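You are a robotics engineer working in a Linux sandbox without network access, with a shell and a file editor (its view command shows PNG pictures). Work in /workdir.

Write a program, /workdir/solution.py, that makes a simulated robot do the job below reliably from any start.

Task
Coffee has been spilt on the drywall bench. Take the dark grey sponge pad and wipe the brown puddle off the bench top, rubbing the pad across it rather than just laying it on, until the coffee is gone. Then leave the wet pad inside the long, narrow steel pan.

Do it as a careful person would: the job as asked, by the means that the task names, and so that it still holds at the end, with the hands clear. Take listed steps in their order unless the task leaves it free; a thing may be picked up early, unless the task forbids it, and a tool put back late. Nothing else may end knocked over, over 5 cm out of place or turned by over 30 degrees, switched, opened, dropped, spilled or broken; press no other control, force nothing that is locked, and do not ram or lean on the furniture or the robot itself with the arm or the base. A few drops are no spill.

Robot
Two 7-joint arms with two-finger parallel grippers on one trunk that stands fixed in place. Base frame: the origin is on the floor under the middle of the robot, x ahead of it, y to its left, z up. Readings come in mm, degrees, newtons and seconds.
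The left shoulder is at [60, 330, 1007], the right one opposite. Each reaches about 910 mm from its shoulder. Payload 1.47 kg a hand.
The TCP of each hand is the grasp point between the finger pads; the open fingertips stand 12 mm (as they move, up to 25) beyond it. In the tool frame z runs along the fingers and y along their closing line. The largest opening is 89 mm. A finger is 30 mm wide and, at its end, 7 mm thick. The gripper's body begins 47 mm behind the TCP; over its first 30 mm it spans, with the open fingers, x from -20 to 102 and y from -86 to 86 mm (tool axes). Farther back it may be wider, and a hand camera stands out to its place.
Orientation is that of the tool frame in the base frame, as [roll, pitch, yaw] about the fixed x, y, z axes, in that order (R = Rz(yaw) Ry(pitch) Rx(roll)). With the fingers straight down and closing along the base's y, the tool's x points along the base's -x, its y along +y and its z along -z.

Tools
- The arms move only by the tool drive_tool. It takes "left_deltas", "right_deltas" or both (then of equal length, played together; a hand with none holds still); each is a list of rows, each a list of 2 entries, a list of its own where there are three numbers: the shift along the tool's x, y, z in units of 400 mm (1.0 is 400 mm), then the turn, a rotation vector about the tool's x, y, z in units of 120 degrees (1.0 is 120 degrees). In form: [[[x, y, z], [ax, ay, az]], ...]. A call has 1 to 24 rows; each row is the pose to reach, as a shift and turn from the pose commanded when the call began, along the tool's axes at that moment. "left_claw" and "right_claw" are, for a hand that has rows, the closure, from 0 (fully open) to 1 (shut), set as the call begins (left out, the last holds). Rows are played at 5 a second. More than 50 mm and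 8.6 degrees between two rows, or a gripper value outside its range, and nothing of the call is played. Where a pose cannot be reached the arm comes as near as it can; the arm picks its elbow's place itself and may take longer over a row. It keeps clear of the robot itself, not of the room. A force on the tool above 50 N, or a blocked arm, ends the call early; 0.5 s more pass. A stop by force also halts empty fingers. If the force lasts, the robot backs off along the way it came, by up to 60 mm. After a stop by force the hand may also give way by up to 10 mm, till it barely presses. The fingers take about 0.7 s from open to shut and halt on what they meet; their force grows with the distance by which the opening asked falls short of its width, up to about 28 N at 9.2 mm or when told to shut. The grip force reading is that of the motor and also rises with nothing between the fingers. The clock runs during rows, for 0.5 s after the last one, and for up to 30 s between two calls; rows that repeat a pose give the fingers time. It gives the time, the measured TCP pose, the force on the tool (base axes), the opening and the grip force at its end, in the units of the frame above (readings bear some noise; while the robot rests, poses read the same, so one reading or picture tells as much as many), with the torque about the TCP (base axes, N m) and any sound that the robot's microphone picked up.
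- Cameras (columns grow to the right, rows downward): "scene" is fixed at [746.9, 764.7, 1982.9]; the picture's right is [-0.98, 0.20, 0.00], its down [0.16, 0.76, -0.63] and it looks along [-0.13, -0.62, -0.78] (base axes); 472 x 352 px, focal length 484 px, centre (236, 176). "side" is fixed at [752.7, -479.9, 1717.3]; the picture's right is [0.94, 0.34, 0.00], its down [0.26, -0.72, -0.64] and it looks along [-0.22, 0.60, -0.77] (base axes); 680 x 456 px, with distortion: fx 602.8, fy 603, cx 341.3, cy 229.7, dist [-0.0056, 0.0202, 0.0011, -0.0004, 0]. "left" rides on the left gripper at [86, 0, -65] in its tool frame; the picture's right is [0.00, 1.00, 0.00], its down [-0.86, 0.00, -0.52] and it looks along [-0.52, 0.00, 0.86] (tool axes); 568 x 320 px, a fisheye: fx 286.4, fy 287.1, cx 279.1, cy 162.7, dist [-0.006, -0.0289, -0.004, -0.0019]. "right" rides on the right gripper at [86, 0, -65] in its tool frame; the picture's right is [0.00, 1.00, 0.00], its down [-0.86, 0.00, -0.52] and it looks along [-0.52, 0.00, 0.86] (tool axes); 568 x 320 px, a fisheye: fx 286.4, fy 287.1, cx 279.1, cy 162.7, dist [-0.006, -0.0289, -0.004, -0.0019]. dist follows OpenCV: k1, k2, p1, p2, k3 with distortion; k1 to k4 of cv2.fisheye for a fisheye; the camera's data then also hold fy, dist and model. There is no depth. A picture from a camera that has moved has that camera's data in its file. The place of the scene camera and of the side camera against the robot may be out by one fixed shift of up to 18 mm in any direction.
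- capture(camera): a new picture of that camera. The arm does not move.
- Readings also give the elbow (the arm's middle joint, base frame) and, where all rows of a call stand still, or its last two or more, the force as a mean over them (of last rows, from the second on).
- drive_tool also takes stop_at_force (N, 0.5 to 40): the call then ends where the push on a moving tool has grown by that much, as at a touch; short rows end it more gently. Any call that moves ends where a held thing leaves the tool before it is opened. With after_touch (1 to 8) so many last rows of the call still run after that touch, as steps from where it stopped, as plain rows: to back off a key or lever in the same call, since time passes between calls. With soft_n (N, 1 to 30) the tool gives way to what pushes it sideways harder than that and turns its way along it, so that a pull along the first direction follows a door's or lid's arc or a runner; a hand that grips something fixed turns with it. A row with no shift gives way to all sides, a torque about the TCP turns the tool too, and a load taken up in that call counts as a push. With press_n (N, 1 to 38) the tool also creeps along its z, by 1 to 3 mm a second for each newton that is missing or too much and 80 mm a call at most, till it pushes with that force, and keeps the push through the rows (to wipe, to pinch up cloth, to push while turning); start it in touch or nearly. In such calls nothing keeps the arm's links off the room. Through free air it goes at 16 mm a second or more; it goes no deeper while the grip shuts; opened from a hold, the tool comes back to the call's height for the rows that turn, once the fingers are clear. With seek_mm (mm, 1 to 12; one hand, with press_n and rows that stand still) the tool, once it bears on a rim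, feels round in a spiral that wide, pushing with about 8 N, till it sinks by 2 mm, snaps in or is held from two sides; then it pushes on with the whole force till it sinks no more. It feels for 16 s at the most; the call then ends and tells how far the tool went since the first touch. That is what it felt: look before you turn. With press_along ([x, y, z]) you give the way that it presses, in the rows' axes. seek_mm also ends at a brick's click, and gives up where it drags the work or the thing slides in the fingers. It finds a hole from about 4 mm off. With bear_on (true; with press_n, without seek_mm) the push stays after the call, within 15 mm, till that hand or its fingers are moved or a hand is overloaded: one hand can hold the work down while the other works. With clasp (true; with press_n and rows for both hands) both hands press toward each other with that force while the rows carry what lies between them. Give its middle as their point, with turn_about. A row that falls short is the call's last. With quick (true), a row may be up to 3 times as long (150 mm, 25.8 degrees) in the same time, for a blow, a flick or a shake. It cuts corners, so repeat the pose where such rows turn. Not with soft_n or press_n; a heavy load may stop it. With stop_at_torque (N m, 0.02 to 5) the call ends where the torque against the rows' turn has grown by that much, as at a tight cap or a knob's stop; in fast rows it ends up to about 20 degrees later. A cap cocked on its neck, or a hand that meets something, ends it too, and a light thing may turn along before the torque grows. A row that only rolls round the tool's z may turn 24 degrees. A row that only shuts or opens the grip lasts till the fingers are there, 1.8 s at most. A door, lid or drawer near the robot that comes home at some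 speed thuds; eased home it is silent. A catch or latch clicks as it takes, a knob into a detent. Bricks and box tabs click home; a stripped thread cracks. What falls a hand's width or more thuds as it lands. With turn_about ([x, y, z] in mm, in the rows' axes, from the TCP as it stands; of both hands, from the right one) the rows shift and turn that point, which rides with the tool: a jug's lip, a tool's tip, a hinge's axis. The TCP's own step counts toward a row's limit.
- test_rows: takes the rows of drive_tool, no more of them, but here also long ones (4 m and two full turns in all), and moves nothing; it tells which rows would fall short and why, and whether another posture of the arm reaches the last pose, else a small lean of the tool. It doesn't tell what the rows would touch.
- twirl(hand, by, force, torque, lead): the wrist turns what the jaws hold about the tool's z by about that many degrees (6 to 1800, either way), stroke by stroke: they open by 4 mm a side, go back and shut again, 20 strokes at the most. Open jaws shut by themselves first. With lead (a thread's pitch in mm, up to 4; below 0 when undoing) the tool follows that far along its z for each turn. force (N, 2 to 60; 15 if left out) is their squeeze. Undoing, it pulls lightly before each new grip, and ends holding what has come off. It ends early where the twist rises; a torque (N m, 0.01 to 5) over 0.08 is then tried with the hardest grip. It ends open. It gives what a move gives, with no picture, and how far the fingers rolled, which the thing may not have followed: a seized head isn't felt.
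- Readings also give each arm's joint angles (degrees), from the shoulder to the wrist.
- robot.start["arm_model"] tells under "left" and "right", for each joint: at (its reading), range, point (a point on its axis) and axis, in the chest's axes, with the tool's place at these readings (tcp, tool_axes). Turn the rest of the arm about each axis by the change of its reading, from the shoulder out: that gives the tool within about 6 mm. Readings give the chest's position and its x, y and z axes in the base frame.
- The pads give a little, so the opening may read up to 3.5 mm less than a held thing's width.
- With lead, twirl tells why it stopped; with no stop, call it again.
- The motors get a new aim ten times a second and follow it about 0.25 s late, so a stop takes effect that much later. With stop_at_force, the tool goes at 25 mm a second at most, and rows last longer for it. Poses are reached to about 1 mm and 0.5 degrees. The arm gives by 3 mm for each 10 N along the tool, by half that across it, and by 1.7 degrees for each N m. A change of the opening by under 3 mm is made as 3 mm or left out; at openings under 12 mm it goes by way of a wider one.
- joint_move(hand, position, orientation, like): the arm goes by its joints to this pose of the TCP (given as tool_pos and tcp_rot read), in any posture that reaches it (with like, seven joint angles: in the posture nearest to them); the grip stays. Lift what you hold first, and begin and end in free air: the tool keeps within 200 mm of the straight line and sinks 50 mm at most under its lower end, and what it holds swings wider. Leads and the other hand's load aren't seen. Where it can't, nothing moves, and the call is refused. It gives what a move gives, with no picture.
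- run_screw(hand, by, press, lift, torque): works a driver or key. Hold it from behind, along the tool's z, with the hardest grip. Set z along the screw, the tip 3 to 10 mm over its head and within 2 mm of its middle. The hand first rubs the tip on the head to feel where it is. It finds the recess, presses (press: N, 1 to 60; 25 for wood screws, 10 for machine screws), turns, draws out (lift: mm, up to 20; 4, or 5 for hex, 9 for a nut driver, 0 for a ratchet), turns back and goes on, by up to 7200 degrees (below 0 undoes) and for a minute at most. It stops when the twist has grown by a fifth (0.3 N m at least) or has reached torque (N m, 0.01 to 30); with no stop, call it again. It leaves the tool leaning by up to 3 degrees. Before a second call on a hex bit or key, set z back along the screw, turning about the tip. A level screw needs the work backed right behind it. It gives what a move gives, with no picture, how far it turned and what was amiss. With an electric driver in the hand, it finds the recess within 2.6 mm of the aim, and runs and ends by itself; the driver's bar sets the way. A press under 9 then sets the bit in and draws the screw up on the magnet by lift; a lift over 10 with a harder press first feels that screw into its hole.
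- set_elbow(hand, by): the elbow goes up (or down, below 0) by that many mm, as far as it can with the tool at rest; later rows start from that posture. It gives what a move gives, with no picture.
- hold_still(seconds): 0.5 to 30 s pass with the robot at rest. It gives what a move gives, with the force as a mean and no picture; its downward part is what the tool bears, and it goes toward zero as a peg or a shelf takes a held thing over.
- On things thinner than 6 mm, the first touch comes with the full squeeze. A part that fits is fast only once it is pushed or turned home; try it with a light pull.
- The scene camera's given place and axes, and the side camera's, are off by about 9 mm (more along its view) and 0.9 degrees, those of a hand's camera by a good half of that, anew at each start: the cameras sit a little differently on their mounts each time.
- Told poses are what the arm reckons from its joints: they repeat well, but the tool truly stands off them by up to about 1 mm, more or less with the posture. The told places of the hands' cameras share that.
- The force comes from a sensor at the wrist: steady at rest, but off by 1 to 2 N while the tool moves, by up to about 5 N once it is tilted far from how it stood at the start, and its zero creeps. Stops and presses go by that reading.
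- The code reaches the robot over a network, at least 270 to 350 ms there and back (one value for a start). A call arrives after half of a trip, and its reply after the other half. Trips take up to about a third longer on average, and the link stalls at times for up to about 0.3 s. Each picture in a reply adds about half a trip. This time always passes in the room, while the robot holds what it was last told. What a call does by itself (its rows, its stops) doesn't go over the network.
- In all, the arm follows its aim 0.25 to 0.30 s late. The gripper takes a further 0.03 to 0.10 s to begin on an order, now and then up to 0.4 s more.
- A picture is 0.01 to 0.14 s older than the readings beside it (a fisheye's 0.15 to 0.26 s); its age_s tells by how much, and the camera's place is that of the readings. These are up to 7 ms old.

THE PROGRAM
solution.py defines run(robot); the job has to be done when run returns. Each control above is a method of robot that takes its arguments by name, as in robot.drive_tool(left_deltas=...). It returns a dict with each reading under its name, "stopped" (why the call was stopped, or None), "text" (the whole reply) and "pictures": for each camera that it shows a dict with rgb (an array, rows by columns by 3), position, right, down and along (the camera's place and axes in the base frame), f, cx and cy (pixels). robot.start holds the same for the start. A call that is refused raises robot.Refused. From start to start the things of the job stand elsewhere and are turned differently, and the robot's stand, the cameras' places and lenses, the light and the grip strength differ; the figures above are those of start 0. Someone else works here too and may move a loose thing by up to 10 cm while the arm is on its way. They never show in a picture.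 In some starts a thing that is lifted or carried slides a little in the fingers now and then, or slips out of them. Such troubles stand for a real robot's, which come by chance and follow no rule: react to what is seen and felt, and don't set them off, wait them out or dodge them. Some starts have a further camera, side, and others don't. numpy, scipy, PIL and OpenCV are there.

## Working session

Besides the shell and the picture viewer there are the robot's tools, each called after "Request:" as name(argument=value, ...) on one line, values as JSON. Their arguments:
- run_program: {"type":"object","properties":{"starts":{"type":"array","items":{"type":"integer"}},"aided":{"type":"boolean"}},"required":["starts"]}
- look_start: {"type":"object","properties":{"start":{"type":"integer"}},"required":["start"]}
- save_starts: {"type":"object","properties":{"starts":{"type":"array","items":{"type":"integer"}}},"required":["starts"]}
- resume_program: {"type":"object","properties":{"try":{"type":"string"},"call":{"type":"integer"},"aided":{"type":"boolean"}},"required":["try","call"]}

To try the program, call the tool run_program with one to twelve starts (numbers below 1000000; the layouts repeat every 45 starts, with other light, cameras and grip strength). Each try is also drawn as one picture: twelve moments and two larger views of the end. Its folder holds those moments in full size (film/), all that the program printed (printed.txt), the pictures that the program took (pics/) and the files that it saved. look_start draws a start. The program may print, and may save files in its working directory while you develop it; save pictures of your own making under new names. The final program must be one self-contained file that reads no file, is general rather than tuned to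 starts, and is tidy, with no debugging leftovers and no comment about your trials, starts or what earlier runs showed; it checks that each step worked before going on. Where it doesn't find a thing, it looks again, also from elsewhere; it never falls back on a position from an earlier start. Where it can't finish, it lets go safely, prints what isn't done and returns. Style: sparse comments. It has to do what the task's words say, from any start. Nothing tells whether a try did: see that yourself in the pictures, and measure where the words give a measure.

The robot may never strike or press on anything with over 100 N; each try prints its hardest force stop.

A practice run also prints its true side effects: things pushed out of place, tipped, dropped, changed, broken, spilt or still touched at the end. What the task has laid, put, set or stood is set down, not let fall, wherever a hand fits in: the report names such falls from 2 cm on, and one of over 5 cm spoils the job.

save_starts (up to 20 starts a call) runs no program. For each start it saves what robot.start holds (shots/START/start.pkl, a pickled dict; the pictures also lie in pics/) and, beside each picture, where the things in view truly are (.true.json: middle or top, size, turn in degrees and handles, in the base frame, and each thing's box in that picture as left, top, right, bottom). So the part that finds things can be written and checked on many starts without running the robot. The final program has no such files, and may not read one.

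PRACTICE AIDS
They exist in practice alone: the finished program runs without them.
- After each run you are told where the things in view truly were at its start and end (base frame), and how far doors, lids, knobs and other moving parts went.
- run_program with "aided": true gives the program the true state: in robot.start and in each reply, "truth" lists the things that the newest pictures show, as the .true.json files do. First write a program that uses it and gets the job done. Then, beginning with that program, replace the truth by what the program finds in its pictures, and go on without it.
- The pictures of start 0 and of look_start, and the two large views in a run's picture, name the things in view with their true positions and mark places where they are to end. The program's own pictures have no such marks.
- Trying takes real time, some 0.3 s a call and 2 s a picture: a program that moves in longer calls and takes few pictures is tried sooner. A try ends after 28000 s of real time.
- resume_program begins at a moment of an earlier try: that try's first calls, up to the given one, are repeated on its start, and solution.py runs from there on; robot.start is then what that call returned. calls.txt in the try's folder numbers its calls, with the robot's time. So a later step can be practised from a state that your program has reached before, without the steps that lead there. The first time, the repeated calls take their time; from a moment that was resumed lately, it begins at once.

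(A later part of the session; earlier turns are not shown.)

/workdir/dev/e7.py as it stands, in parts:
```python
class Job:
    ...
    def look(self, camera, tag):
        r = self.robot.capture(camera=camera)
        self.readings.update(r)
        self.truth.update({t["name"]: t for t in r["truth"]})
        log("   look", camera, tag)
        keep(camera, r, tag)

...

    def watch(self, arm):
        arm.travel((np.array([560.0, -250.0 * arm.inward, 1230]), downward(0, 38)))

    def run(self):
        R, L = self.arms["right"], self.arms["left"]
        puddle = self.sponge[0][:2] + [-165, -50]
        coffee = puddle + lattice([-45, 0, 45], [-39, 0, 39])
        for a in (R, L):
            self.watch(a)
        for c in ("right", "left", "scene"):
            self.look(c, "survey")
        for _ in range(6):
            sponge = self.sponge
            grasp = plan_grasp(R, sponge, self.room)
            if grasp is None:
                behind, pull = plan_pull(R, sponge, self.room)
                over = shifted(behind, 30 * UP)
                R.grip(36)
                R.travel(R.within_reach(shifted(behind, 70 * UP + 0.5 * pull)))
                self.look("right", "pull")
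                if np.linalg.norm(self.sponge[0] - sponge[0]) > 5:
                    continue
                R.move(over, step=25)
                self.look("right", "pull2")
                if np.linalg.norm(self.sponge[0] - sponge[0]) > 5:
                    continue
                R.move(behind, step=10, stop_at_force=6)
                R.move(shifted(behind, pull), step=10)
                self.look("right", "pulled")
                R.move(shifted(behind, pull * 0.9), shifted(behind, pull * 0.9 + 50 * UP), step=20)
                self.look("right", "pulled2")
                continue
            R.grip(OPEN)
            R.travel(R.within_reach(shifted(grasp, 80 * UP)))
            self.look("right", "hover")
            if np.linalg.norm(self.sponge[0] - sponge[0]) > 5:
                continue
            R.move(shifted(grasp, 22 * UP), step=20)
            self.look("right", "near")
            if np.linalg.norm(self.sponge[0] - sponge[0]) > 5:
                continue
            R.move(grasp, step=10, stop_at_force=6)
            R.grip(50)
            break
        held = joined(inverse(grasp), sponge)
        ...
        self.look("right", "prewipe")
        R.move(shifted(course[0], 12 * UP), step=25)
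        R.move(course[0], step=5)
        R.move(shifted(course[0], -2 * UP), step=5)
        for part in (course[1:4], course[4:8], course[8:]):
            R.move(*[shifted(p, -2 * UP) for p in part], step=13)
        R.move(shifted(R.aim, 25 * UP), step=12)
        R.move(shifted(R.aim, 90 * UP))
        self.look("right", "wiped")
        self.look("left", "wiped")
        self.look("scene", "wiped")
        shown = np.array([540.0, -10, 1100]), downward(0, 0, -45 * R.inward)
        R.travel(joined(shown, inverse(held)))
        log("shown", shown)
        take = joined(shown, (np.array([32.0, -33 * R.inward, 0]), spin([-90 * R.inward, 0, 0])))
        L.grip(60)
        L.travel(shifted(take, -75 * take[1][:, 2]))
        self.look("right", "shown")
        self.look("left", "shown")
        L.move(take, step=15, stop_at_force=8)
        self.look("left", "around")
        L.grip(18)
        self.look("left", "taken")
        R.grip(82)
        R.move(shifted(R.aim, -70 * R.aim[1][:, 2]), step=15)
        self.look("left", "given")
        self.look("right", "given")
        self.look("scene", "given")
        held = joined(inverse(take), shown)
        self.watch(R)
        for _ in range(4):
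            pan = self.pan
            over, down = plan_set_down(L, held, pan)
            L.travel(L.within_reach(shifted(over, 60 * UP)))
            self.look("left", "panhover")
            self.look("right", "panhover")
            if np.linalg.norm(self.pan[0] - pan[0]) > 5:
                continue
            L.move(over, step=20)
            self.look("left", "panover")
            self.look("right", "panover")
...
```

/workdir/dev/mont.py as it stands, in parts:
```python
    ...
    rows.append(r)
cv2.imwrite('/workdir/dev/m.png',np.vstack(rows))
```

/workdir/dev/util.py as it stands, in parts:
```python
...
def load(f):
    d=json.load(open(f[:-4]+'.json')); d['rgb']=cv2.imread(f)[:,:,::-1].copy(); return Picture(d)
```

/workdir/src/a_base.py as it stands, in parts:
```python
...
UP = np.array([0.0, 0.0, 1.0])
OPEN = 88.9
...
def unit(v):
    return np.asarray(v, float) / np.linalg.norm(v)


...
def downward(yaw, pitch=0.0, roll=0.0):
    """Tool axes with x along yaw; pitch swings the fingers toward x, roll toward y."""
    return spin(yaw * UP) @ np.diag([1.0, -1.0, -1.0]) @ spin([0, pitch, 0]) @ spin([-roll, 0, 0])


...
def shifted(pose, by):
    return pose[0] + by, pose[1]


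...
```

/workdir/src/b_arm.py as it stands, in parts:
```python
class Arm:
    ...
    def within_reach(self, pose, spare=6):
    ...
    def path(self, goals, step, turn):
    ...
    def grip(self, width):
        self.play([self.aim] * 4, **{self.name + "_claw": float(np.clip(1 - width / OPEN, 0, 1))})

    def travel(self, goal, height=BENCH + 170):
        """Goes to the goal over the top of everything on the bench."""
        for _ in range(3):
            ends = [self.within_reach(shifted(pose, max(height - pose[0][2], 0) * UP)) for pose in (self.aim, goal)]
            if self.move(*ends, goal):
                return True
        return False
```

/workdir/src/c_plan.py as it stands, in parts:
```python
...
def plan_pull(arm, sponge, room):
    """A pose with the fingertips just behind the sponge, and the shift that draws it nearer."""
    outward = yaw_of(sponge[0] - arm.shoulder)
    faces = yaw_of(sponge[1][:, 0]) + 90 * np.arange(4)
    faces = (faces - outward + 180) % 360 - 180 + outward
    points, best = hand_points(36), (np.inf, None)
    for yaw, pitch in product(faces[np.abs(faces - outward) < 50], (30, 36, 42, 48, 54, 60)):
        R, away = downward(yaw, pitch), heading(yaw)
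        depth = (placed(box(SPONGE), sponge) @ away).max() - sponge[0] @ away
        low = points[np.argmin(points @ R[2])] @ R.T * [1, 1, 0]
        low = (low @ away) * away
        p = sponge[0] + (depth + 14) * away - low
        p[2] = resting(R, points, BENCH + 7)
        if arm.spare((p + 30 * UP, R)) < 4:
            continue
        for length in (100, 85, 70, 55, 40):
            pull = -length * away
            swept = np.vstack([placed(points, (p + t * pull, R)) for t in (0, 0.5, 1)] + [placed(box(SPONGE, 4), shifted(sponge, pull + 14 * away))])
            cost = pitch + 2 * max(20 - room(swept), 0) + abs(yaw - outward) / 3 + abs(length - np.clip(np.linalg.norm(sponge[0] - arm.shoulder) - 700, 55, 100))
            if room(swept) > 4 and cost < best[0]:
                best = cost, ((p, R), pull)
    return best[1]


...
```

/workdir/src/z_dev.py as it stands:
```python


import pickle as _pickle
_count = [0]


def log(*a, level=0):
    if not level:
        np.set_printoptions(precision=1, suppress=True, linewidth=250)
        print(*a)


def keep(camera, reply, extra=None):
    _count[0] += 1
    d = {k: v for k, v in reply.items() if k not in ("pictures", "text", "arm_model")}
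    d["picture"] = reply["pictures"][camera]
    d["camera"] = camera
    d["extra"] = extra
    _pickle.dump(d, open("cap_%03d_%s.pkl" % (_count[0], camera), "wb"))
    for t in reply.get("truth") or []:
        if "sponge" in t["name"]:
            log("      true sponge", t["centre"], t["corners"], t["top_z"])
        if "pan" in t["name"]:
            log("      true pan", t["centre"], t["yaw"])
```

View /workdir/runs/010_start14/film.png

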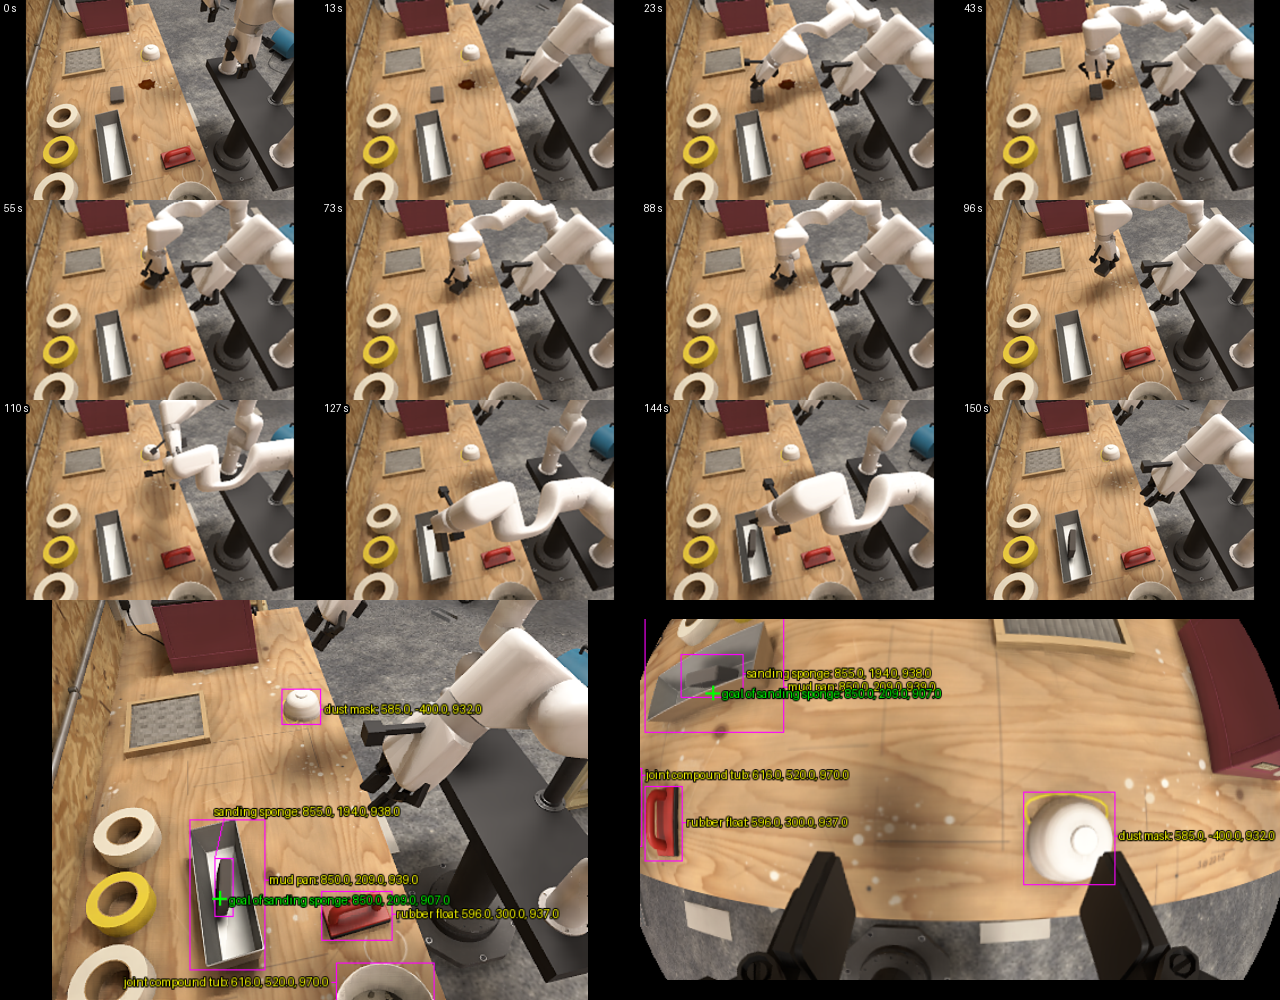

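```bash
cd /workdir; python3 - <<'E'
s=open('src/z_dev.py').read()
s=s.replace("        print(*a)\n","        print(*a, file=_logfile, flush=True)\n").replace("_count = [0]\n","_count = [0]\n_logfile = open('log.txt', 'a')\n")
s=s.replace("_logfile = open('log.txt', 'a')\n","").replace("print(*a, file=_logfile, flush=True)","with open('log.txt', 'a') as f:\n            print(*a, file=f)")
open('src/z_dev.py','w').write(s)
s=open('dev/e7.py').read()
s=s.replace("        shown = np.array([540.0","        held = shifted(held, [0, 0, 4.5])\n        shown = np.array([540.0")
open('dev/e7.py','w').write(s)
E
cat src/a_base.py src/b_arm.py src/c_plan.py src/z_dev.py dev/e7.py > solution.py; ls runs/010_start14 | head -50
```

```text
calls.txt
cap_001_scene.pkl
cap_002_right.pkl
cap_003_left.pkl
cap_004_side.pkl
cap_005_right.pkl
cap_006_left.pkl
cap_007_scene.pkl
cap_008_right.pkl
cap_009_right.pkl
cap_010_right.pkl
cap_011_right.pkl
cap_012_right.pkl
cap_013_right.pkl
cap_014_right.pkl
cap_015_right.pkl
cap_016_right.pkl
cap_017_right.pkl
cap_018_left.pkl
cap_019_scene.pkl
cap_020_right.pkl
cap_021_left.pkl
cap_022_left.pkl
cap_023_left.pkl
cap_024_left.pkl
cap_025_right.pkl
cap_026_scene.pkl
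cap_027_left.pkl
cap_028_right.pkl
cap_029_left.pkl
cap_030_right.pkl
cap_031_left.pkl
cap_032_right.pkl
cap_033_left.pkl
cap_034_left.pkl
cap_035_right.pkl
cap_036_left.pkl
cap_037_scene.pkl
film
film.png
pics
printed.txt
solution.py
```

Request:
run_program(starts=[1,2,3,4,6,7,8,9,15,17,28,29], aided=true)

```text
start 1: the program ran to its end; ended at 128 s after 67 calls; force stops 0; side effects: none; picture: runs/011_start1/film.png
truly, at the start (base frame, mm): sanding sponge middle [766.0, -150.0, 913.0]; mud pan middle [754.0, 181.0, 939.0], turned -71.0 degrees; rubber float middle [546.0, 250.0, 937.0], turned 5.0 degrees
truly, at the end (base frame, mm): sanding sponge middle [733.0, 251.0, 938.0]; mud pan middle [754.0, 181.0, 939.0], turned -71.0 degrees; rubber float middle [546.0, 250.0, 937.0], turned 5.0 degrees; joint compound tub middle [566.0, 470.0, 970.0], turned -90.0 degrees; dust mask middle [672.0, -450.0, 932.0], turned -90.0 degrees

start 2: the program ran to its end; ended at 150 s after 77 calls; force stops 0; side effects: none; picture: runs/011_start2/film.png
truly, at the start (base frame, mm): sanding sponge middle [816.0, -100.0, 913.0]; mud pan middle [781.0, 184.0, 939.0], turned 103.0 degrees; rubber float middle [596.0, 300.0, 937.0], turned 5.0 degrees; dust mask middle [562.0, -400.0, 932.0], turned -90.0 degrees
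truly, at the end (base frame, mm): sanding sponge middle [780.0, 204.0, 938.0]; mud pan middle [781.0, 184.0, 939.0], turned 103.0 degrees; rubber float middle [596.0, 300.0, 937.0], turned 5.0 degrees; dust mask middle [562.0, -400.0, 932.0], turned -90.0 degrees; joint compound tub middle [616.0, 520.0, 970.0], turned -90.0 degrees

start 3: the program ran to its end; ended at 122 s after 67 calls; force stops 0; side effects: none; picture: runs/011_start3/film.png
truly, at the start (base frame, mm): sanding sponge middle [766.0, -150.0, 913.0]; mud pan middle [593.0, -17.0, 939.0], turned -170.0 degrees
truly, at the end (base frame, mm): sanding sponge middle [557.0, -19.0, 938.0]; mud pan middle [593.0, -17.0, 939.0], turned -170.0 degrees; rubber float middle [546.0, 250.0, 937.0], turned 5.0 degrees; joint compound tub middle [566.0, 470.0, 970.0], turned -90.0 degrees; dust mask middle [566.0, -499.0, 932.0], turned -90.0 degrees

start 4: the program ran to its end; ended at 144 s after 77 calls; force stops 0; side effects: none; picture: runs/011_start4/film.png
truly, at the start (base frame, mm): sanding sponge middle [816.0, -200.0, 913.0]; mud pan middle [831.0, 110.0, 939.0], turned 119.0 degrees; rubber float middle [596.0, 200.0, 937.0], turned 5.0 degrees
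truly, at the end (base frame, mm): sanding sponge middle [801.0, 177.0, 938.0]; mud pan middle [831.0, 110.0, 939.0], turned 119.0 degrees; rubber float middle [596.0, 200.0, 937.0], turned 5.0 degrees; joint compound tub middle [616.0, 420.0, 970.0], turned -90.0 degrees; dust mask middle [542.0, -500.0, 932.0], turned -90.0 degrees

start 6: the program ran to its end; ended at 124 s after 67 calls; force stops 0; side effects: none; picture: runs/011_start6/film.png
truly, at the start (base frame, mm): sanding sponge middle [766.0, -100.0, 913.0]; mud pan middle [754.0, 126.0, 939.0], turned -101.0 degrees
truly, at the end (base frame, mm): sanding sponge middle [762.0, 125.0, 938.0]; mud pan middle [754.0, 126.0, 939.0], turned -101.0 degrees; rubber float middle [546.0, 300.0, 937.0], turned 5.0 degrees; dust mask middle [566.0, -471.0, 932.0], turned -90.0 degrees; joint compound tub middle [566.0, 520.0, 970.0], turned -90.0 degrees

start 7: the program ran to its end; ended at 126 s after 67 calls; force stops 0; side effects: none; picture: runs/011_start7/film.png
truly, at the start (base frame, mm): sanding sponge middle [766.0, -150.0, 913.0]; mud pan middle [586.0, 20.0, 939.0], turned 24.0 degrees; rubber float middle [546.0, 250.0, 937.0], turned 5.0 degrees
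truly, at the end (base frame, mm): sanding sponge middle [584.0, 24.0, 938.0]; mud pan middle [586.0, 20.0, 939.0], turned 24.0 degrees; rubber float middle [546.0, 250.0, 937.0], turned 5.0 degrees; joint compound tub middle [566.0, 470.0, 970.0], turned -90.0 degrees; dust mask middle [619.0, -450.0, 932.0], turned -90.0 degrees

start 8: the program ran to its end; ended at 141 s after 76 calls; force stops 0; side effects: none; picture: runs/011_start8/film.png
truly, at the start (base frame, mm): sanding sponge middle [816.0, -150.0, 913.0]; mud pan middle [531.0, 0.0, 939.0], turned -86.0 degrees; rubber float middle [596.0, 250.0, 937.0], turned 5.0 degrees; dust mask middle [521.0, -450.0, 932.0], turned -90.0 degrees
truly, at the end (base frame, mm): sanding sponge middle [533.0, 1.0, 938.0]; mud pan middle [531.0, 0.0, 939.0], turned -86.0 degrees; rubber float middle [596.0, 250.0, 937.0], turned 5.0 degrees; joint compound tub middle [616.0, 470.0, 970.0], turned -90.0 degrees; dust mask middle [521.0, -450.0, 932.0], turned -90.0 degrees

start 9: the program ran to its end; ended at 126 s after 67 calls; force stops 0; side effects: none; picture: runs/011_start9/film.png
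truly, at the start (base frame, mm): sanding sponge middle [766.0, -150.0, 913.0]; mud pan middle [690.0, 68.0, 939.0], turned -165.0 degrees; rubber float middle [546.0, 250.0, 937.0], turned 5.0 degrees
truly, at the end (base frame, mm): sanding sponge middle [635.0, 58.0, 938.0]; mud pan middle [690.0, 68.0, 939.0], turned -165.0 degrees; rubber float middle [546.0, 250.0, 937.0], turned 5.0 degrees; joint compound tub middle [566.0, 470.0, 970.0], turned -90.0 degrees; dust mask middle [645.0, -450.0, 932.0], turned -90.0 degrees

start 15: the program ran to its end; ended at 126 s after 67 calls; force stops 0; side effects: none; picture: runs/011_start15/film.png
truly, at the start (base frame, mm): sanding sponge middle [766.0, -100.0, 913.0]; mud pan middle [830.0, 147.0, 939.0], turned -98.0 degrees; dust mask middle [566.0, -350.0, 932.0], turned -90.0 degrees
truly, at the end (base frame, mm): sanding sponge middle [824.0, 118.0, 917.0]; mud pan middle [830.0, 147.0, 939.0], turned -98.0 degrees; rubber float middle [546.0, 300.0, 937.0], turned 5.0 degrees; dust mask middle [566.0, -350.0, 932.0], turned -90.0 degrees; joint compound tub middle [566.0, 520.0, 970.0], turned -90.0 degrees

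start 17: the program ran to its end; ended at 129 s after 67 calls; force stops 0; side effects: none; picture: runs/011_start17/film.png
truly, at the start (base frame, mm): sanding sponge middle [766.0, -200.0, 913.0]; mud pan middle [631.0, 2.0, 939.0], turned -14.0 degrees; rubber float middle [546.0, 200.0, 937.0], turned 5.0 degrees
truly, at the end (base frame, mm): sanding sponge middle [580.0, 18.0, 938.0]; mud pan middle [631.0, 2.0, 939.0], turned -14.0 degrees; rubber float middle [546.0, 200.0, 937.0], turned 5.0 degrees; joint compound tub middle [566.0, 420.0, 970.0], turned -90.0 degrees; dust mask middle [566.0, -586.0, 932.0], turned -90.0 degrees

start 28: the program ran to its end; ended at 140 s after 77 calls; force stops 0; side effects: none; picture: runs/011_start28/film.png
truly, at the start (base frame, mm): sanding sponge middle [816.0, -200.0, 913.0]; mud pan middle [813.0, 6.0, 939.0], turned -174.0 degrees; rubber float middle [596.0, 200.0, 937.0], turned 5.0 degrees
truly, at the end (base frame, mm): sanding sponge middle [781.0, 2.0, 938.0]; mud pan middle [813.0, 6.0, 939.0], turned -174.0 degrees; rubber float middle [596.0, 200.0, 937.0], turned 5.0 degrees; joint compound tub middle [616.0, 420.0, 970.0], turned -90.0 degrees; dust mask middle [616.0, -537.0, 932.0], turned -90.0 degrees

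start 29: the program ran to its end; ended at 146 s after 77 calls; force stops 0; side effects: none; picture: runs/011_start29/film.png
truly, at the start (base frame, mm): sanding sponge middle [816.0, -150.0, 913.0]; mud pan middle [856.0, 276.0, 939.0], turned -115.0 degrees; rubber float middle [596.0, 250.0, 937.0], turned 5.0 degrees; dust mask middle [616.0, -385.0, 932.0], turned -90.0 degrees
truly, at the end (base frame, mm): sanding sponge middle [854.0, 266.0, 938.0]; mud pan middle [856.0, 276.0, 939.0], turned -115.0 degrees; rubber float middle [596.0, 250.0, 937.0], turned 5.0 degrees; dust mask middle [616.0, -385.0, 932.0], turned -90.0 degrees; joint compound tub middle [616.0, 470.0, 970.0], turned -90.0 degrees
```

```bash
cd /workdir; grep -h "\[['\"]" runs/011_*/log.txt | cut -c1-140 | sort | head -30; cat > dev/caps.py <<'E'
import sys,glob,pickle,cv2,numpy as np,os
def sheet(ims,cols,path='/workdir/dev/m.png'):
    W=max(i.shape[1] for i in ims); rows=[]
    for i in range(0,len(ims),cols):
        g=ims[i:i+cols]; H=max(x.shape[0] for x in g)
        r=np.zeros((H,W*cols,3),np.uint8)
        for k,x in enumerate(g): r[:x.shape[0],k*W:k*W+x.shape[1]]=x
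        rows.append(r)
    cv2.imwrite(path,np.vstack(rows)[:,:,::-1])
def label(im,t):
    im=np.ascontiguousarray(im); cv2.putText(im,t,(5,16),0,0.5,(0,255,0),1,cv2.LINE_AA); return im
if __name__=='__main__':
    tags=sys.argv[2].split(','); ims=[]
    for d in sys.argv[1].split(','):
      for f in sorted(glob.glob(f'/workdir/runs/{d}/cap_*.pkl')):
        c=pickle.load(open(f,'rb'))
        if f"{c['camera']}:{c['extra']}" in tags or c['extra'] in tags or (tags==['hands'] and c['camera'] in('left','right')):
            im=c['picture']['rgb'][:,:,:3].copy(); W=int(sys.argv[4]) if len(sys.argv)>4 else 568
            im=cv2.resize(im,(W,W*im.shape[0]//im.shape[1]),interpolation=cv2.INTER_AREA if W<568 else cv2.INTER_CUBIC)
            ims.append(label(im,f"{f.split('/')[-2]} {os.path.basename(f)[4:7]} {c['camera']} {c['extra']}"))
    sheet(ims,int(sys.argv[3]))
E
python3 dev/caps.py 011_start2 hands 5 390
python3 - <<'E'
import glob,pickle,numpy as np
from scipy.spatial.transform import Rotation as Ro
np.set_printoptions(precision=0,suppress=True,linewidth=200)
for d in sorted(glob.glob('/workdir/runs/011_*')):
    out=[]
    for f in sorted(glob.glob(d+'/cap*.pkl')):
        c=pickle.load(open(f,'rb')); h=c['camera']
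        if (h,c['extra']) in (('right','lifted'),('right','wiped'),('right','shown'),('left','given'),('left','panover')):
            t=[t for t in c['truth'] if 'sponge' in t['name']]
            if t:
                R=Ro.from_euler('xyz',c[h+'_tcp_rot'],degrees=True).as_matrix()
                out.append((np.array(t[0]['centre'])-c[h+'_tool_pos'])@R)
    print(d[-8:],*out)
E
```

```text
left [534. -32. 968.] [  0.  -0. -86.] F [ 0.  -0.5  2.1] w 19.9 g 4.6 t 127.3 stopped in row 10 (left hand): the force on the tool changed 
left [591. -18. 970.] [-0. -0. 10.] F [0.8 0.  2.1] w 19.3 g 4.2 t 109.4 stopped in row 10 (left hand): the force on the tool changed by as 
left [611.   7. 970.] [  0.   0. -14.] F [0.8 0.  2.1] w 20.0 g 4.4 t 115.6 stopped in row 10 (left hand): the force on the tool changed by 
left [616.  33. 971.] [-0.  0. 24.] F [0.3 0.1 2.1] w 19.2 g 5.0 t 112.6 stopped in row 10 (left hand): the force on the tool changed by as 
left [662.  61. 972.] [ 2. -6. 15.] F [0.5 0.2 2.1] w 19.7 g 5.1 t 113.6 stopped in row 10 (left hand): the force on the tool changed by as 
left [721. 280. 972.] [  1.  -4. 109.] F [0.  0.9 2.2] w 19.7 g 4.6 t 113.3 stopped in row 10 (left hand): the force on the tool changed by 
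left [759. 158. 971.] [ -2. -12.  79.] F [-0.1  0.7  2. ] w 18.9 g 4.9 t 109.0 stopped in row 10 (left hand): the force on the tool changed 
left [768. 233. 969.] [  3. -12. 103.] F [0.1 0.6 2.2] w 19.2 g 4.7 t 135.5 stopped in row 10 (left hand): the force on the tool changed by 
left [778. 206. 967.] [  1. -13. 120.] F [-0.2 -0.1  1.9] w 19.6 g 4.9 t 128.5 stopped in row 10 (left hand): the force on the tool changed Traceback (most recent call last):
  File "<stdin>", line 11, in <module>
KeyError: 'right_tcp_rot'
```

View /workdir/dev/m.png

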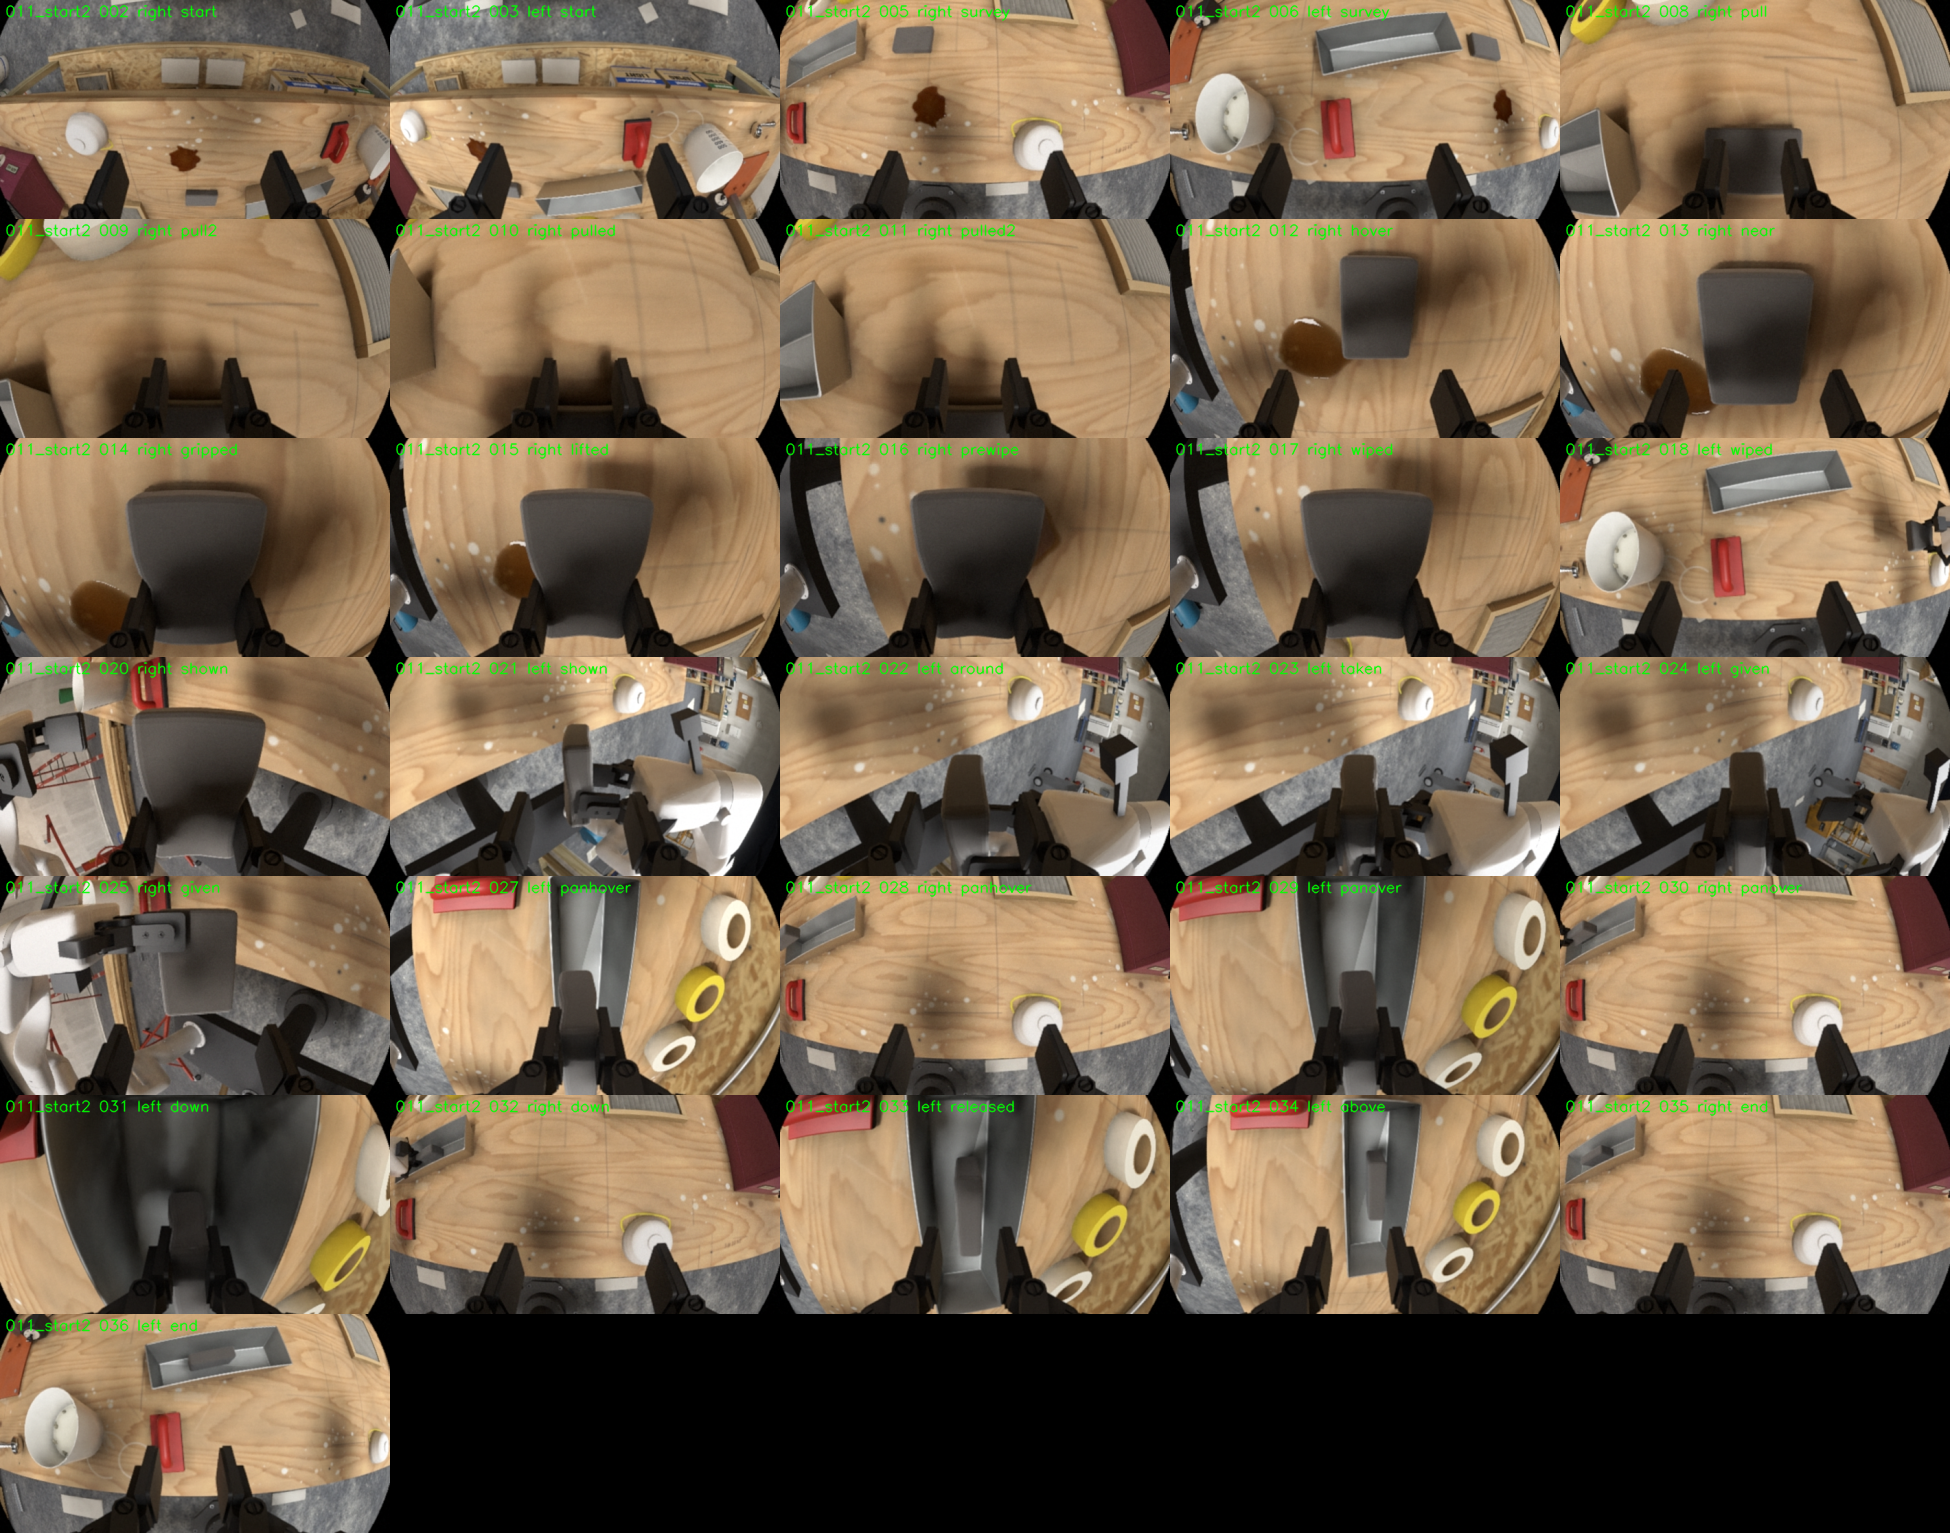

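```bash
cd /workdir; python3 - <<'E'
s=open('src/c_plan.py').read()
s=s.replace("- 700, 55, 100)","- 722, 50, 100)").replace("(100, 85, 70, 55, 40)","range(100, 30, -10)")
open('src/c_plan.py','w').write(s)
s=open('dev/e7.py').read()
s=s.replace("keep(camera, r, tag)","keep(camera, {**self.readings, **r}, tag)")
s=s.replace("""    def watch(self, arm):
        arm.travel((np.array([560.0, -250.0 * arm.inward, 1230]), downward(0, 38)))""","""    def watch(self, arm, roll=0):
        arm.travel((np.array([550.0, -250.0 * arm.inward, 1250]), downward(0, 42, -roll * arm.inward)))""")
s=s.replace("        self.watch(R)\n        for _ in range(4)","        self.watch(R, 22)\n        for _ in range(4)")
s=s.replace("""                R.grip(36)
                R.travel(R.within_reach(shifted(behind, 70 * UP + 0.5 * pull)))
                self.look("right", "pull")
""","""                R.grip(OPEN)
                R.travel(R.within_reach(shifted(behind, 90 * UP - 100 * unit(-pull))))
                self.look("right", "pull")
                R.grip(36)
""")
s=s.replace("""                self.look("right", "pull2")
""","""                self.look("left", "pull2")
""").replace("""                self.look("right", "pulled")
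""","").replace("""                self.look("right", "pulled2")
""","""                self.look("left", "pulled2")
""")
s=s.replace("""        self.look("right", "wiped")
        self.look("left", "wiped")
        self.look("scene", "wiped")
""","""        self.watch(R)
        self.look("right", "wiped")
        self.look("left", "wiped")
""").replace("""        self.look("scene", "given")
""","").replace("""        self.look("left", "around")
""","").replace("""        self.look("left", "taken")
""","")
s=s.replace("""        for a in (R, L):
            self.watch(a)
""","""        self.watch(R)
        self.watch(L, 15)
""")
open('dev/e7.py','w').write(s)
E
cat src/a_base.py src/b_arm.py src/c_plan.py src/z_dev.py dev/e7.py > solution.py
cat > dev/held.py <<'E'
import glob,pickle,numpy as np,sys
from scipy.spatial.transform import Rotation as Ro
np.set_printoptions(precision=0,suppress=True,linewidth=200)
for d in sorted(glob.glob('/workdir/runs/'+sys.argv[1])):
    out=[]; M={}
    for f in sorted(glob.glob(d+'/cap*.pkl')):
        c=pickle.load(open(f,'rb')); h=c['camera']; P=c['picture']
        if h not in('left','right'): continue
        Rc=np.array([P['right'],P['down'],P['along']]).T
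        if c['extra']=='start':
            R=Ro.from_euler('xyz',c[h+'_tcp_rot'],degrees=True).as_matrix()
            M[h]=(R.T@(np.array(P['position'])-c[h+'_tool_pos']),R.T@Rc)
        R=Rc@M[h][1].T; p=np.array(P['position'])-R@M[h][0]
        if (h,c['extra']) in (('right','lifted'),('right','wiped'),('right','shown'),('left','given'),('left','panover')):
            t=[t for t in c['truth'] if 'sponge' in t['name']]
            out.append((np.array(t[0]['centre'])-p)@R if t else None)
    print(d[-8:],*out)
E
python3 dev/held.py '011*'
```

```text
1_start1 [18. -0. 28.] [18. -0. 29.] [17.  1. 29.] [-32.  -5.  36.] [-30.  -2.  38.]
_start15 [15.  0. 30.] [15.  0. 31.] [15. -0. 31.] [-34.  -4.  36.] [-33.  -1.  36.]
_start17 [16.  1. 24.] [16.  1. 26.] [17.  3. 25.] [-31.  -1.  38.] [-30.   1.  37.]
1_start2 [16.  0. 25.] [16.  1. 26.] [18.  0. 25.] [-30.  -3.  36.] [-30.   0.  37.]
_start28 [18. -1. 23.] [18. -0. 23.] [17. -1. 24.] [-32.  -3.  36.] [-33.  -2.  35.]
_start29 [16.  0. 23.] [16. -1. 24.] [16. -1. 24.] [-31.  -3.  35.] [-30.  -2.  37.]
1_start3 [15.  1. 28.] [15.  1. 28.] [16.  2. 27.] [-32.  -1.  38.] [-32.  -0.  38.]
1_start4 [16.  0. 22.] [17.  0. 23.] [16.  1. 22.] [-32.  -1.  37.] [-32.  -0.  36.]
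1_start6 [14.  2. 32.] [14.  1. 32.] [15.  1. 32.] [-33.  -3.  37.] [-32.  -2.  38.]
1_start7 [16.  2. 29.] [15.  1. 30.] [15.  2. 29.] [-30.  -2.  37.] [-30.  -0.  38.]
1_start8 [15.  1. 23.] [15.  1. 24.] [14.  1. 24.] [-32.  -0.  36.] [-31.  -0.  36.]
1_start9 [15.  0. 28.] [16.  1. 28.] [16.  2. 28.] [-30.  -0.  38.] [-30.  -0.  38.]
```

Request:
run_program(starts=[5,10,11,12,13,16,18,19,20,21,22,23], aided=true)

```text
start 5: the program ran to its end; ended at 132 s after 64 calls; force stops 0; side effects: none; picture: runs/012_start5/film.png
truly, at the start (base frame, mm): sanding sponge middle [766.0, -200.0, 913.0]; mud pan middle [760.0, 90.0, 939.0], turned 91.0 degrees; rubber float middle [546.0, 200.0, 937.0], turned 5.0 degrees; dust mask middle [523.0, -500.0, 932.0], turned -90.0 degrees
truly, at the end (base frame, mm): sanding sponge middle [769.0, 128.0, 938.0]; mud pan middle [760.0, 90.0, 939.0], turned 91.0 degrees; rubber float middle [546.0, 200.0, 937.0], turned 5.0 degrees; joint compound tub middle [566.0, 420.0, 970.0], turned -90.0 degrees; dust mask middle [523.0, -500.0, 932.0], turned -90.0 degrees

start 10: the program ran to its end; ended at 126 s after 64 calls; force stops 0; side effects: none; picture: runs/012_start10/film.png
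truly, at the start (base frame, mm): sanding sponge middle [766.0, -150.0, 913.0]; mud pan middle [729.0, 270.0, 939.0], turned 86.0 degrees; rubber float middle [546.0, 250.0, 937.0], turned 5.0 degrees; joint compound tub middle [566.0, 470.0, 970.0], turned -90.0 degrees
truly, at the end (base frame, mm): sanding sponge middle [729.0, 268.0, 938.0]; mud pan middle [729.0, 270.0, 939.0], turned 86.0 degrees; rubber float middle [546.0, 250.0, 937.0], turned 5.0 degrees; joint compound tub middle [566.0, 470.0, 970.0], turned -90.0 degrees; dust mask middle [677.0, -450.0, 932.0], turned -90.0 degrees

start 11: the program ran to its end; ended at 128 s after 64 calls; force stops 0; side effects: none; picture: runs/012_start11/film.png
truly, at the start (base frame, mm): sanding sponge middle [766.0, -150.0, 913.0]; mud pan middle [736.0, 181.0, 939.0], turned -98.0 degrees; rubber float middle [546.0, 250.0, 937.0], turned 5.0 degrees
truly, at the end (base frame, mm): sanding sponge middle [740.0, 184.0, 938.0]; mud pan middle [736.0, 181.0, 939.0], turned -98.0 degrees; rubber float middle [546.0, 250.0, 937.0], turned 5.0 degrees; joint compound tub middle [566.0, 470.0, 970.0], turned -90.0 degrees; dust mask middle [599.0, -450.0, 932.0], turned -90.0 degrees

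start 12: the program ran to its end; ended at 132 s after 64 calls; force stops 0; side effects: none; picture: runs/012_start12/film.png
truly, at the start (base frame, mm): sanding sponge middle [766.0, -150.0, 913.0]; mud pan middle [743.0, 121.0, 939.0], turned -81.0 degrees; rubber float middle [546.0, 250.0, 937.0], turned 5.0 degrees
truly, at the end (base frame, mm): sanding sponge middle [737.0, 176.0, 938.0]; mud pan middle [743.0, 121.0, 939.0], turned -81.0 degrees; rubber float middle [546.0, 250.0, 937.0], turned 5.0 degrees; joint compound tub middle [566.0, 470.0, 970.0], turned -90.0 degrees; dust mask middle [601.0, -450.0, 932.0], turned -90.0 degrees

start 13: the program ran to its end; ended at 127 s after 64 calls; force stops 0; side effects: none; picture: runs/012_start13/film.png
truly, at the start (base frame, mm): sanding sponge middle [766.0, -150.0, 913.0]; mud pan middle [770.0, 242.0, 939.0], turned 111.0 degrees; rubber float middle [546.0, 250.0, 937.0], turned 5.0 degrees
truly, at the end (base frame, mm): sanding sponge middle [754.0, 296.0, 938.0]; mud pan middle [770.0, 242.0, 939.0], turned 111.0 degrees; rubber float middle [546.0, 250.0, 937.0], turned 5.0 degrees; joint compound tub middle [566.0, 470.0, 970.0], turned -90.0 degrees; dust mask middle [566.0, -500.0, 932.0], turned -90.0 degrees
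truly, parts that move: mud mixer speed dial turns from 0 (shut) to 120 (open) degrees: 0 at the start, 0 to 0 on the way, 0 at the end

start 16: the program ran to its end; ended at 119 s after 64 calls; force stops 0; side effects: none; picture: runs/012_start16/film.png
truly, at the start (base frame, mm): sanding sponge middle [766.0, -100.0, 913.0]; mud pan middle [709.0, 109.0, 939.0], turned -13.0 degrees; rubber float middle [546.0, 300.0, 937.0], turned 5.0 degrees
truly, at the end (base frame, mm): sanding sponge middle [671.0, 123.0, 938.0]; mud pan middle [709.0, 109.0, 939.0], turned -13.0 degrees; rubber float middle [546.0, 300.0, 937.0], turned 5.0 degrees; dust mask middle [674.0, -400.0, 932.0], turned -90.0 degrees; joint compound tub middle [566.0, 520.0, 970.0], turned -90.0 degrees

start 18: the program ran to its end; ended at 130 s after 64 calls; force stops 0; side effects: none; picture: runs/012_start18/film.png
truly, at the start (base frame, mm): sanding sponge middle [766.0, -100.0, 913.0]; mud pan middle [808.0, 118.0, 939.0], turned -96.0 degrees; dust mask middle [488.0, -400.0, 932.0], turned -90.0 degrees
truly, at the end (base frame, mm): sanding sponge middle [820.0, 121.0, 938.0]; mud pan middle [808.0, 118.0, 939.0], turned -96.0 degrees; rubber float middle [546.0, 300.0, 937.0], turned 5.0 degrees; dust mask middle [488.0, -400.0, 932.0], turned -90.0 degrees; joint compound tub middle [566.0, 520.0, 970.0], turned -90.0 degrees

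start 19: the program ran to its end; ended at 133 s after 64 calls; force stops 0; side effects: none; picture: runs/012_start19/film.png
truly, at the start (base frame, mm): sanding sponge middle [766.0, -100.0, 913.0]; mud pan middle [718.0, 194.0, 939.0], turned 100.0 degrees; dust mask middle [566.0, -342.0, 932.0], turned -90.0 degrees
truly, at the end (base frame, mm): sanding sponge middle [705.0, 247.0, 938.0]; mud pan middle [718.0, 194.0, 939.0], turned 100.0 degrees; rubber float middle [546.0, 300.0, 937.0], turned 5.0 degrees; dust mask middle [566.0, -342.0, 932.0], turned -90.0 degrees; joint compound tub middle [566.0, 520.0, 970.0], turned -90.0 degrees

start 20: the program ran to its end; ended at 122 s after 64 calls; force stops 0; side effects: none; picture: runs/012_start20/film.png
truly, at the start (base frame, mm): sanding sponge middle [766.0, -200.0, 913.0]; mud pan middle [677.0, 17.0, 939.0], turned 11.0 degrees; rubber float middle [546.0, 200.0, 937.0], turned 5.0 degrees; dust mask middle [477.0, -500.0, 932.0], turned -90.0 degrees
truly, at the end (base frame, mm): sanding sponge middle [622.0, 10.0, 938.0]; mud pan middle [677.0, 17.0, 939.0], turned 11.0 degrees; rubber float middle [546.0, 200.0, 937.0], turned 5.0 degrees; joint compound tub middle [566.0, 420.0, 970.0], turned -90.0 degrees; dust mask middle [477.0, -500.0, 932.0], turned -90.0 degrees

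start 21: the program ran to its end; ended at 123 s after 64 calls; force stops 0; side effects: none; picture: runs/012_start21/film.png
truly, at the start (base frame, mm): sanding sponge middle [766.0, -150.0, 913.0]; mud pan middle [734.0, -2.0, 939.0], turned -164.0 degrees; rubber float middle [546.0, 250.0, 937.0], turned 5.0 degrees
truly, at the end (base frame, mm): sanding sponge middle [682.0, -22.0, 938.0]; mud pan middle [734.0, -2.0, 939.0], turned -164.0 degrees; rubber float middle [546.0, 250.0, 937.0], turned 5.0 degrees; joint compound tub middle [566.0, 470.0, 970.0], turned -90.0 degrees; dust mask middle [566.0, -509.0, 932.0], turned -90.0 degrees

start 22: the program ran to its end; ended at 126 s after 64 calls; force stops 0; side effects: none; picture: runs/012_start22/film.png
truly, at the start (base frame, mm): sanding sponge middle [766.0, -200.0, 913.0]; mud pan middle [678.0, -24.0, 939.0], turned 2.0 degrees; rubber float middle [546.0, 200.0, 937.0], turned 5.0 degrees
truly, at the end (base frame, mm): sanding sponge middle [619.0, -24.0, 938.0]; mud pan middle [678.0, -24.0, 939.0], turned 2.0 degrees; rubber float middle [546.0, 200.0, 937.0], turned 5.0 degrees; joint compound tub middle [566.0, 420.0, 970.0], turned -90.0 degrees; dust mask middle [617.0, -500.0, 932.0], turned -90.0 degrees

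start 23: the program ran to its end; ended at 132 s after 64 calls; force stops 0; side effects: none; picture: runs/012_start23/film.png
truly, at the start (base frame, mm): sanding sponge middle [766.0, -200.0, 913.0]; mud pan middle [733.0, 106.0, 939.0], turned 105.0 degrees; rubber float middle [546.0, 200.0, 937.0], turned 5.0 degrees
truly, at the end (base frame, mm): sanding sponge middle [722.0, 160.0, 938.0]; mud pan middle [733.0, 106.0, 939.0], turned 105.0 degrees; rubber float middle [546.0, 200.0, 937.0], turned 5.0 degrees; joint compound tub middle [566.0, 420.0, 970.0], turned -90.0 degrees; dust mask middle [597.0, -500.0, 932.0], turned -90.0 degrees
```

```bash
cd /workdir; python3 dev/held.py '012*'; python3 dev/caps.py '012_start1[0-9],012_start2[01]' 'right:survey,left:survey,right:wiped,right:panover' 4 490
```

```text
_start10 [17.  1. 28.] [17.  1. 28.] [18.  1. 28.] [-30.  -4.  38.] [-29.  -2.  38.]
_start11 [18.  0. 29.] [17.  0. 30.] [17.  1. 31.] [-32.  -6.  37.] [-34.  -4.  38.]
_start12 [17.  1. 28.] [17.  1. 29.] [17.  1. 29.] [-32.  -3.  36.] [-31.  -2.  36.]
_start13 [17.  2. 28.] [17.  2. 29.] [18.  1. 28.] [-30.  -3.  37.] [-31.   0.  38.]
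_start16 [14.  2. 32.] [14.  1. 32.] [14.  1. 33.] [-32.  -3.  37.] [-32.  -2.  37.]
_start18 [15.  1. 31.] [15.  0. 32.] [15.  1. 31.] [-32.  -5.  36.] [-33.  -3.  37.]
_start19 [17.  1. 31.] [16.  0. 32.] [15.  0. 32.] [-32.  -4.  37.] [-30.  -1.  38.]
_start20 [18.  2. 24.] [19.  1. 26.] [18.  2. 25.] [-29.  -3.  36.] [-28.  -2.  38.]
_start21 [17.  0. 29.] [17. -0. 29.] [16.  0. 29.] [-33.  -5.  37.] [-33.  -3.  37.]
_start22 [17.  1. 25.] [17.  2. 26.] [17.  2. 26.] [-30.  -2.  37.] [-30.  -1.  37.]
_start23 [17.  1. 25.] [19.  1. 25.] [19.  1. 25.] [-29.  -3.  36.] [-29.   0.  37.]
2_start5 [18.  0. 26.] [18. -1. 26.] [17. -0. 27.] [-31.  -4.  36.] [-30.  -3.  38.]
```

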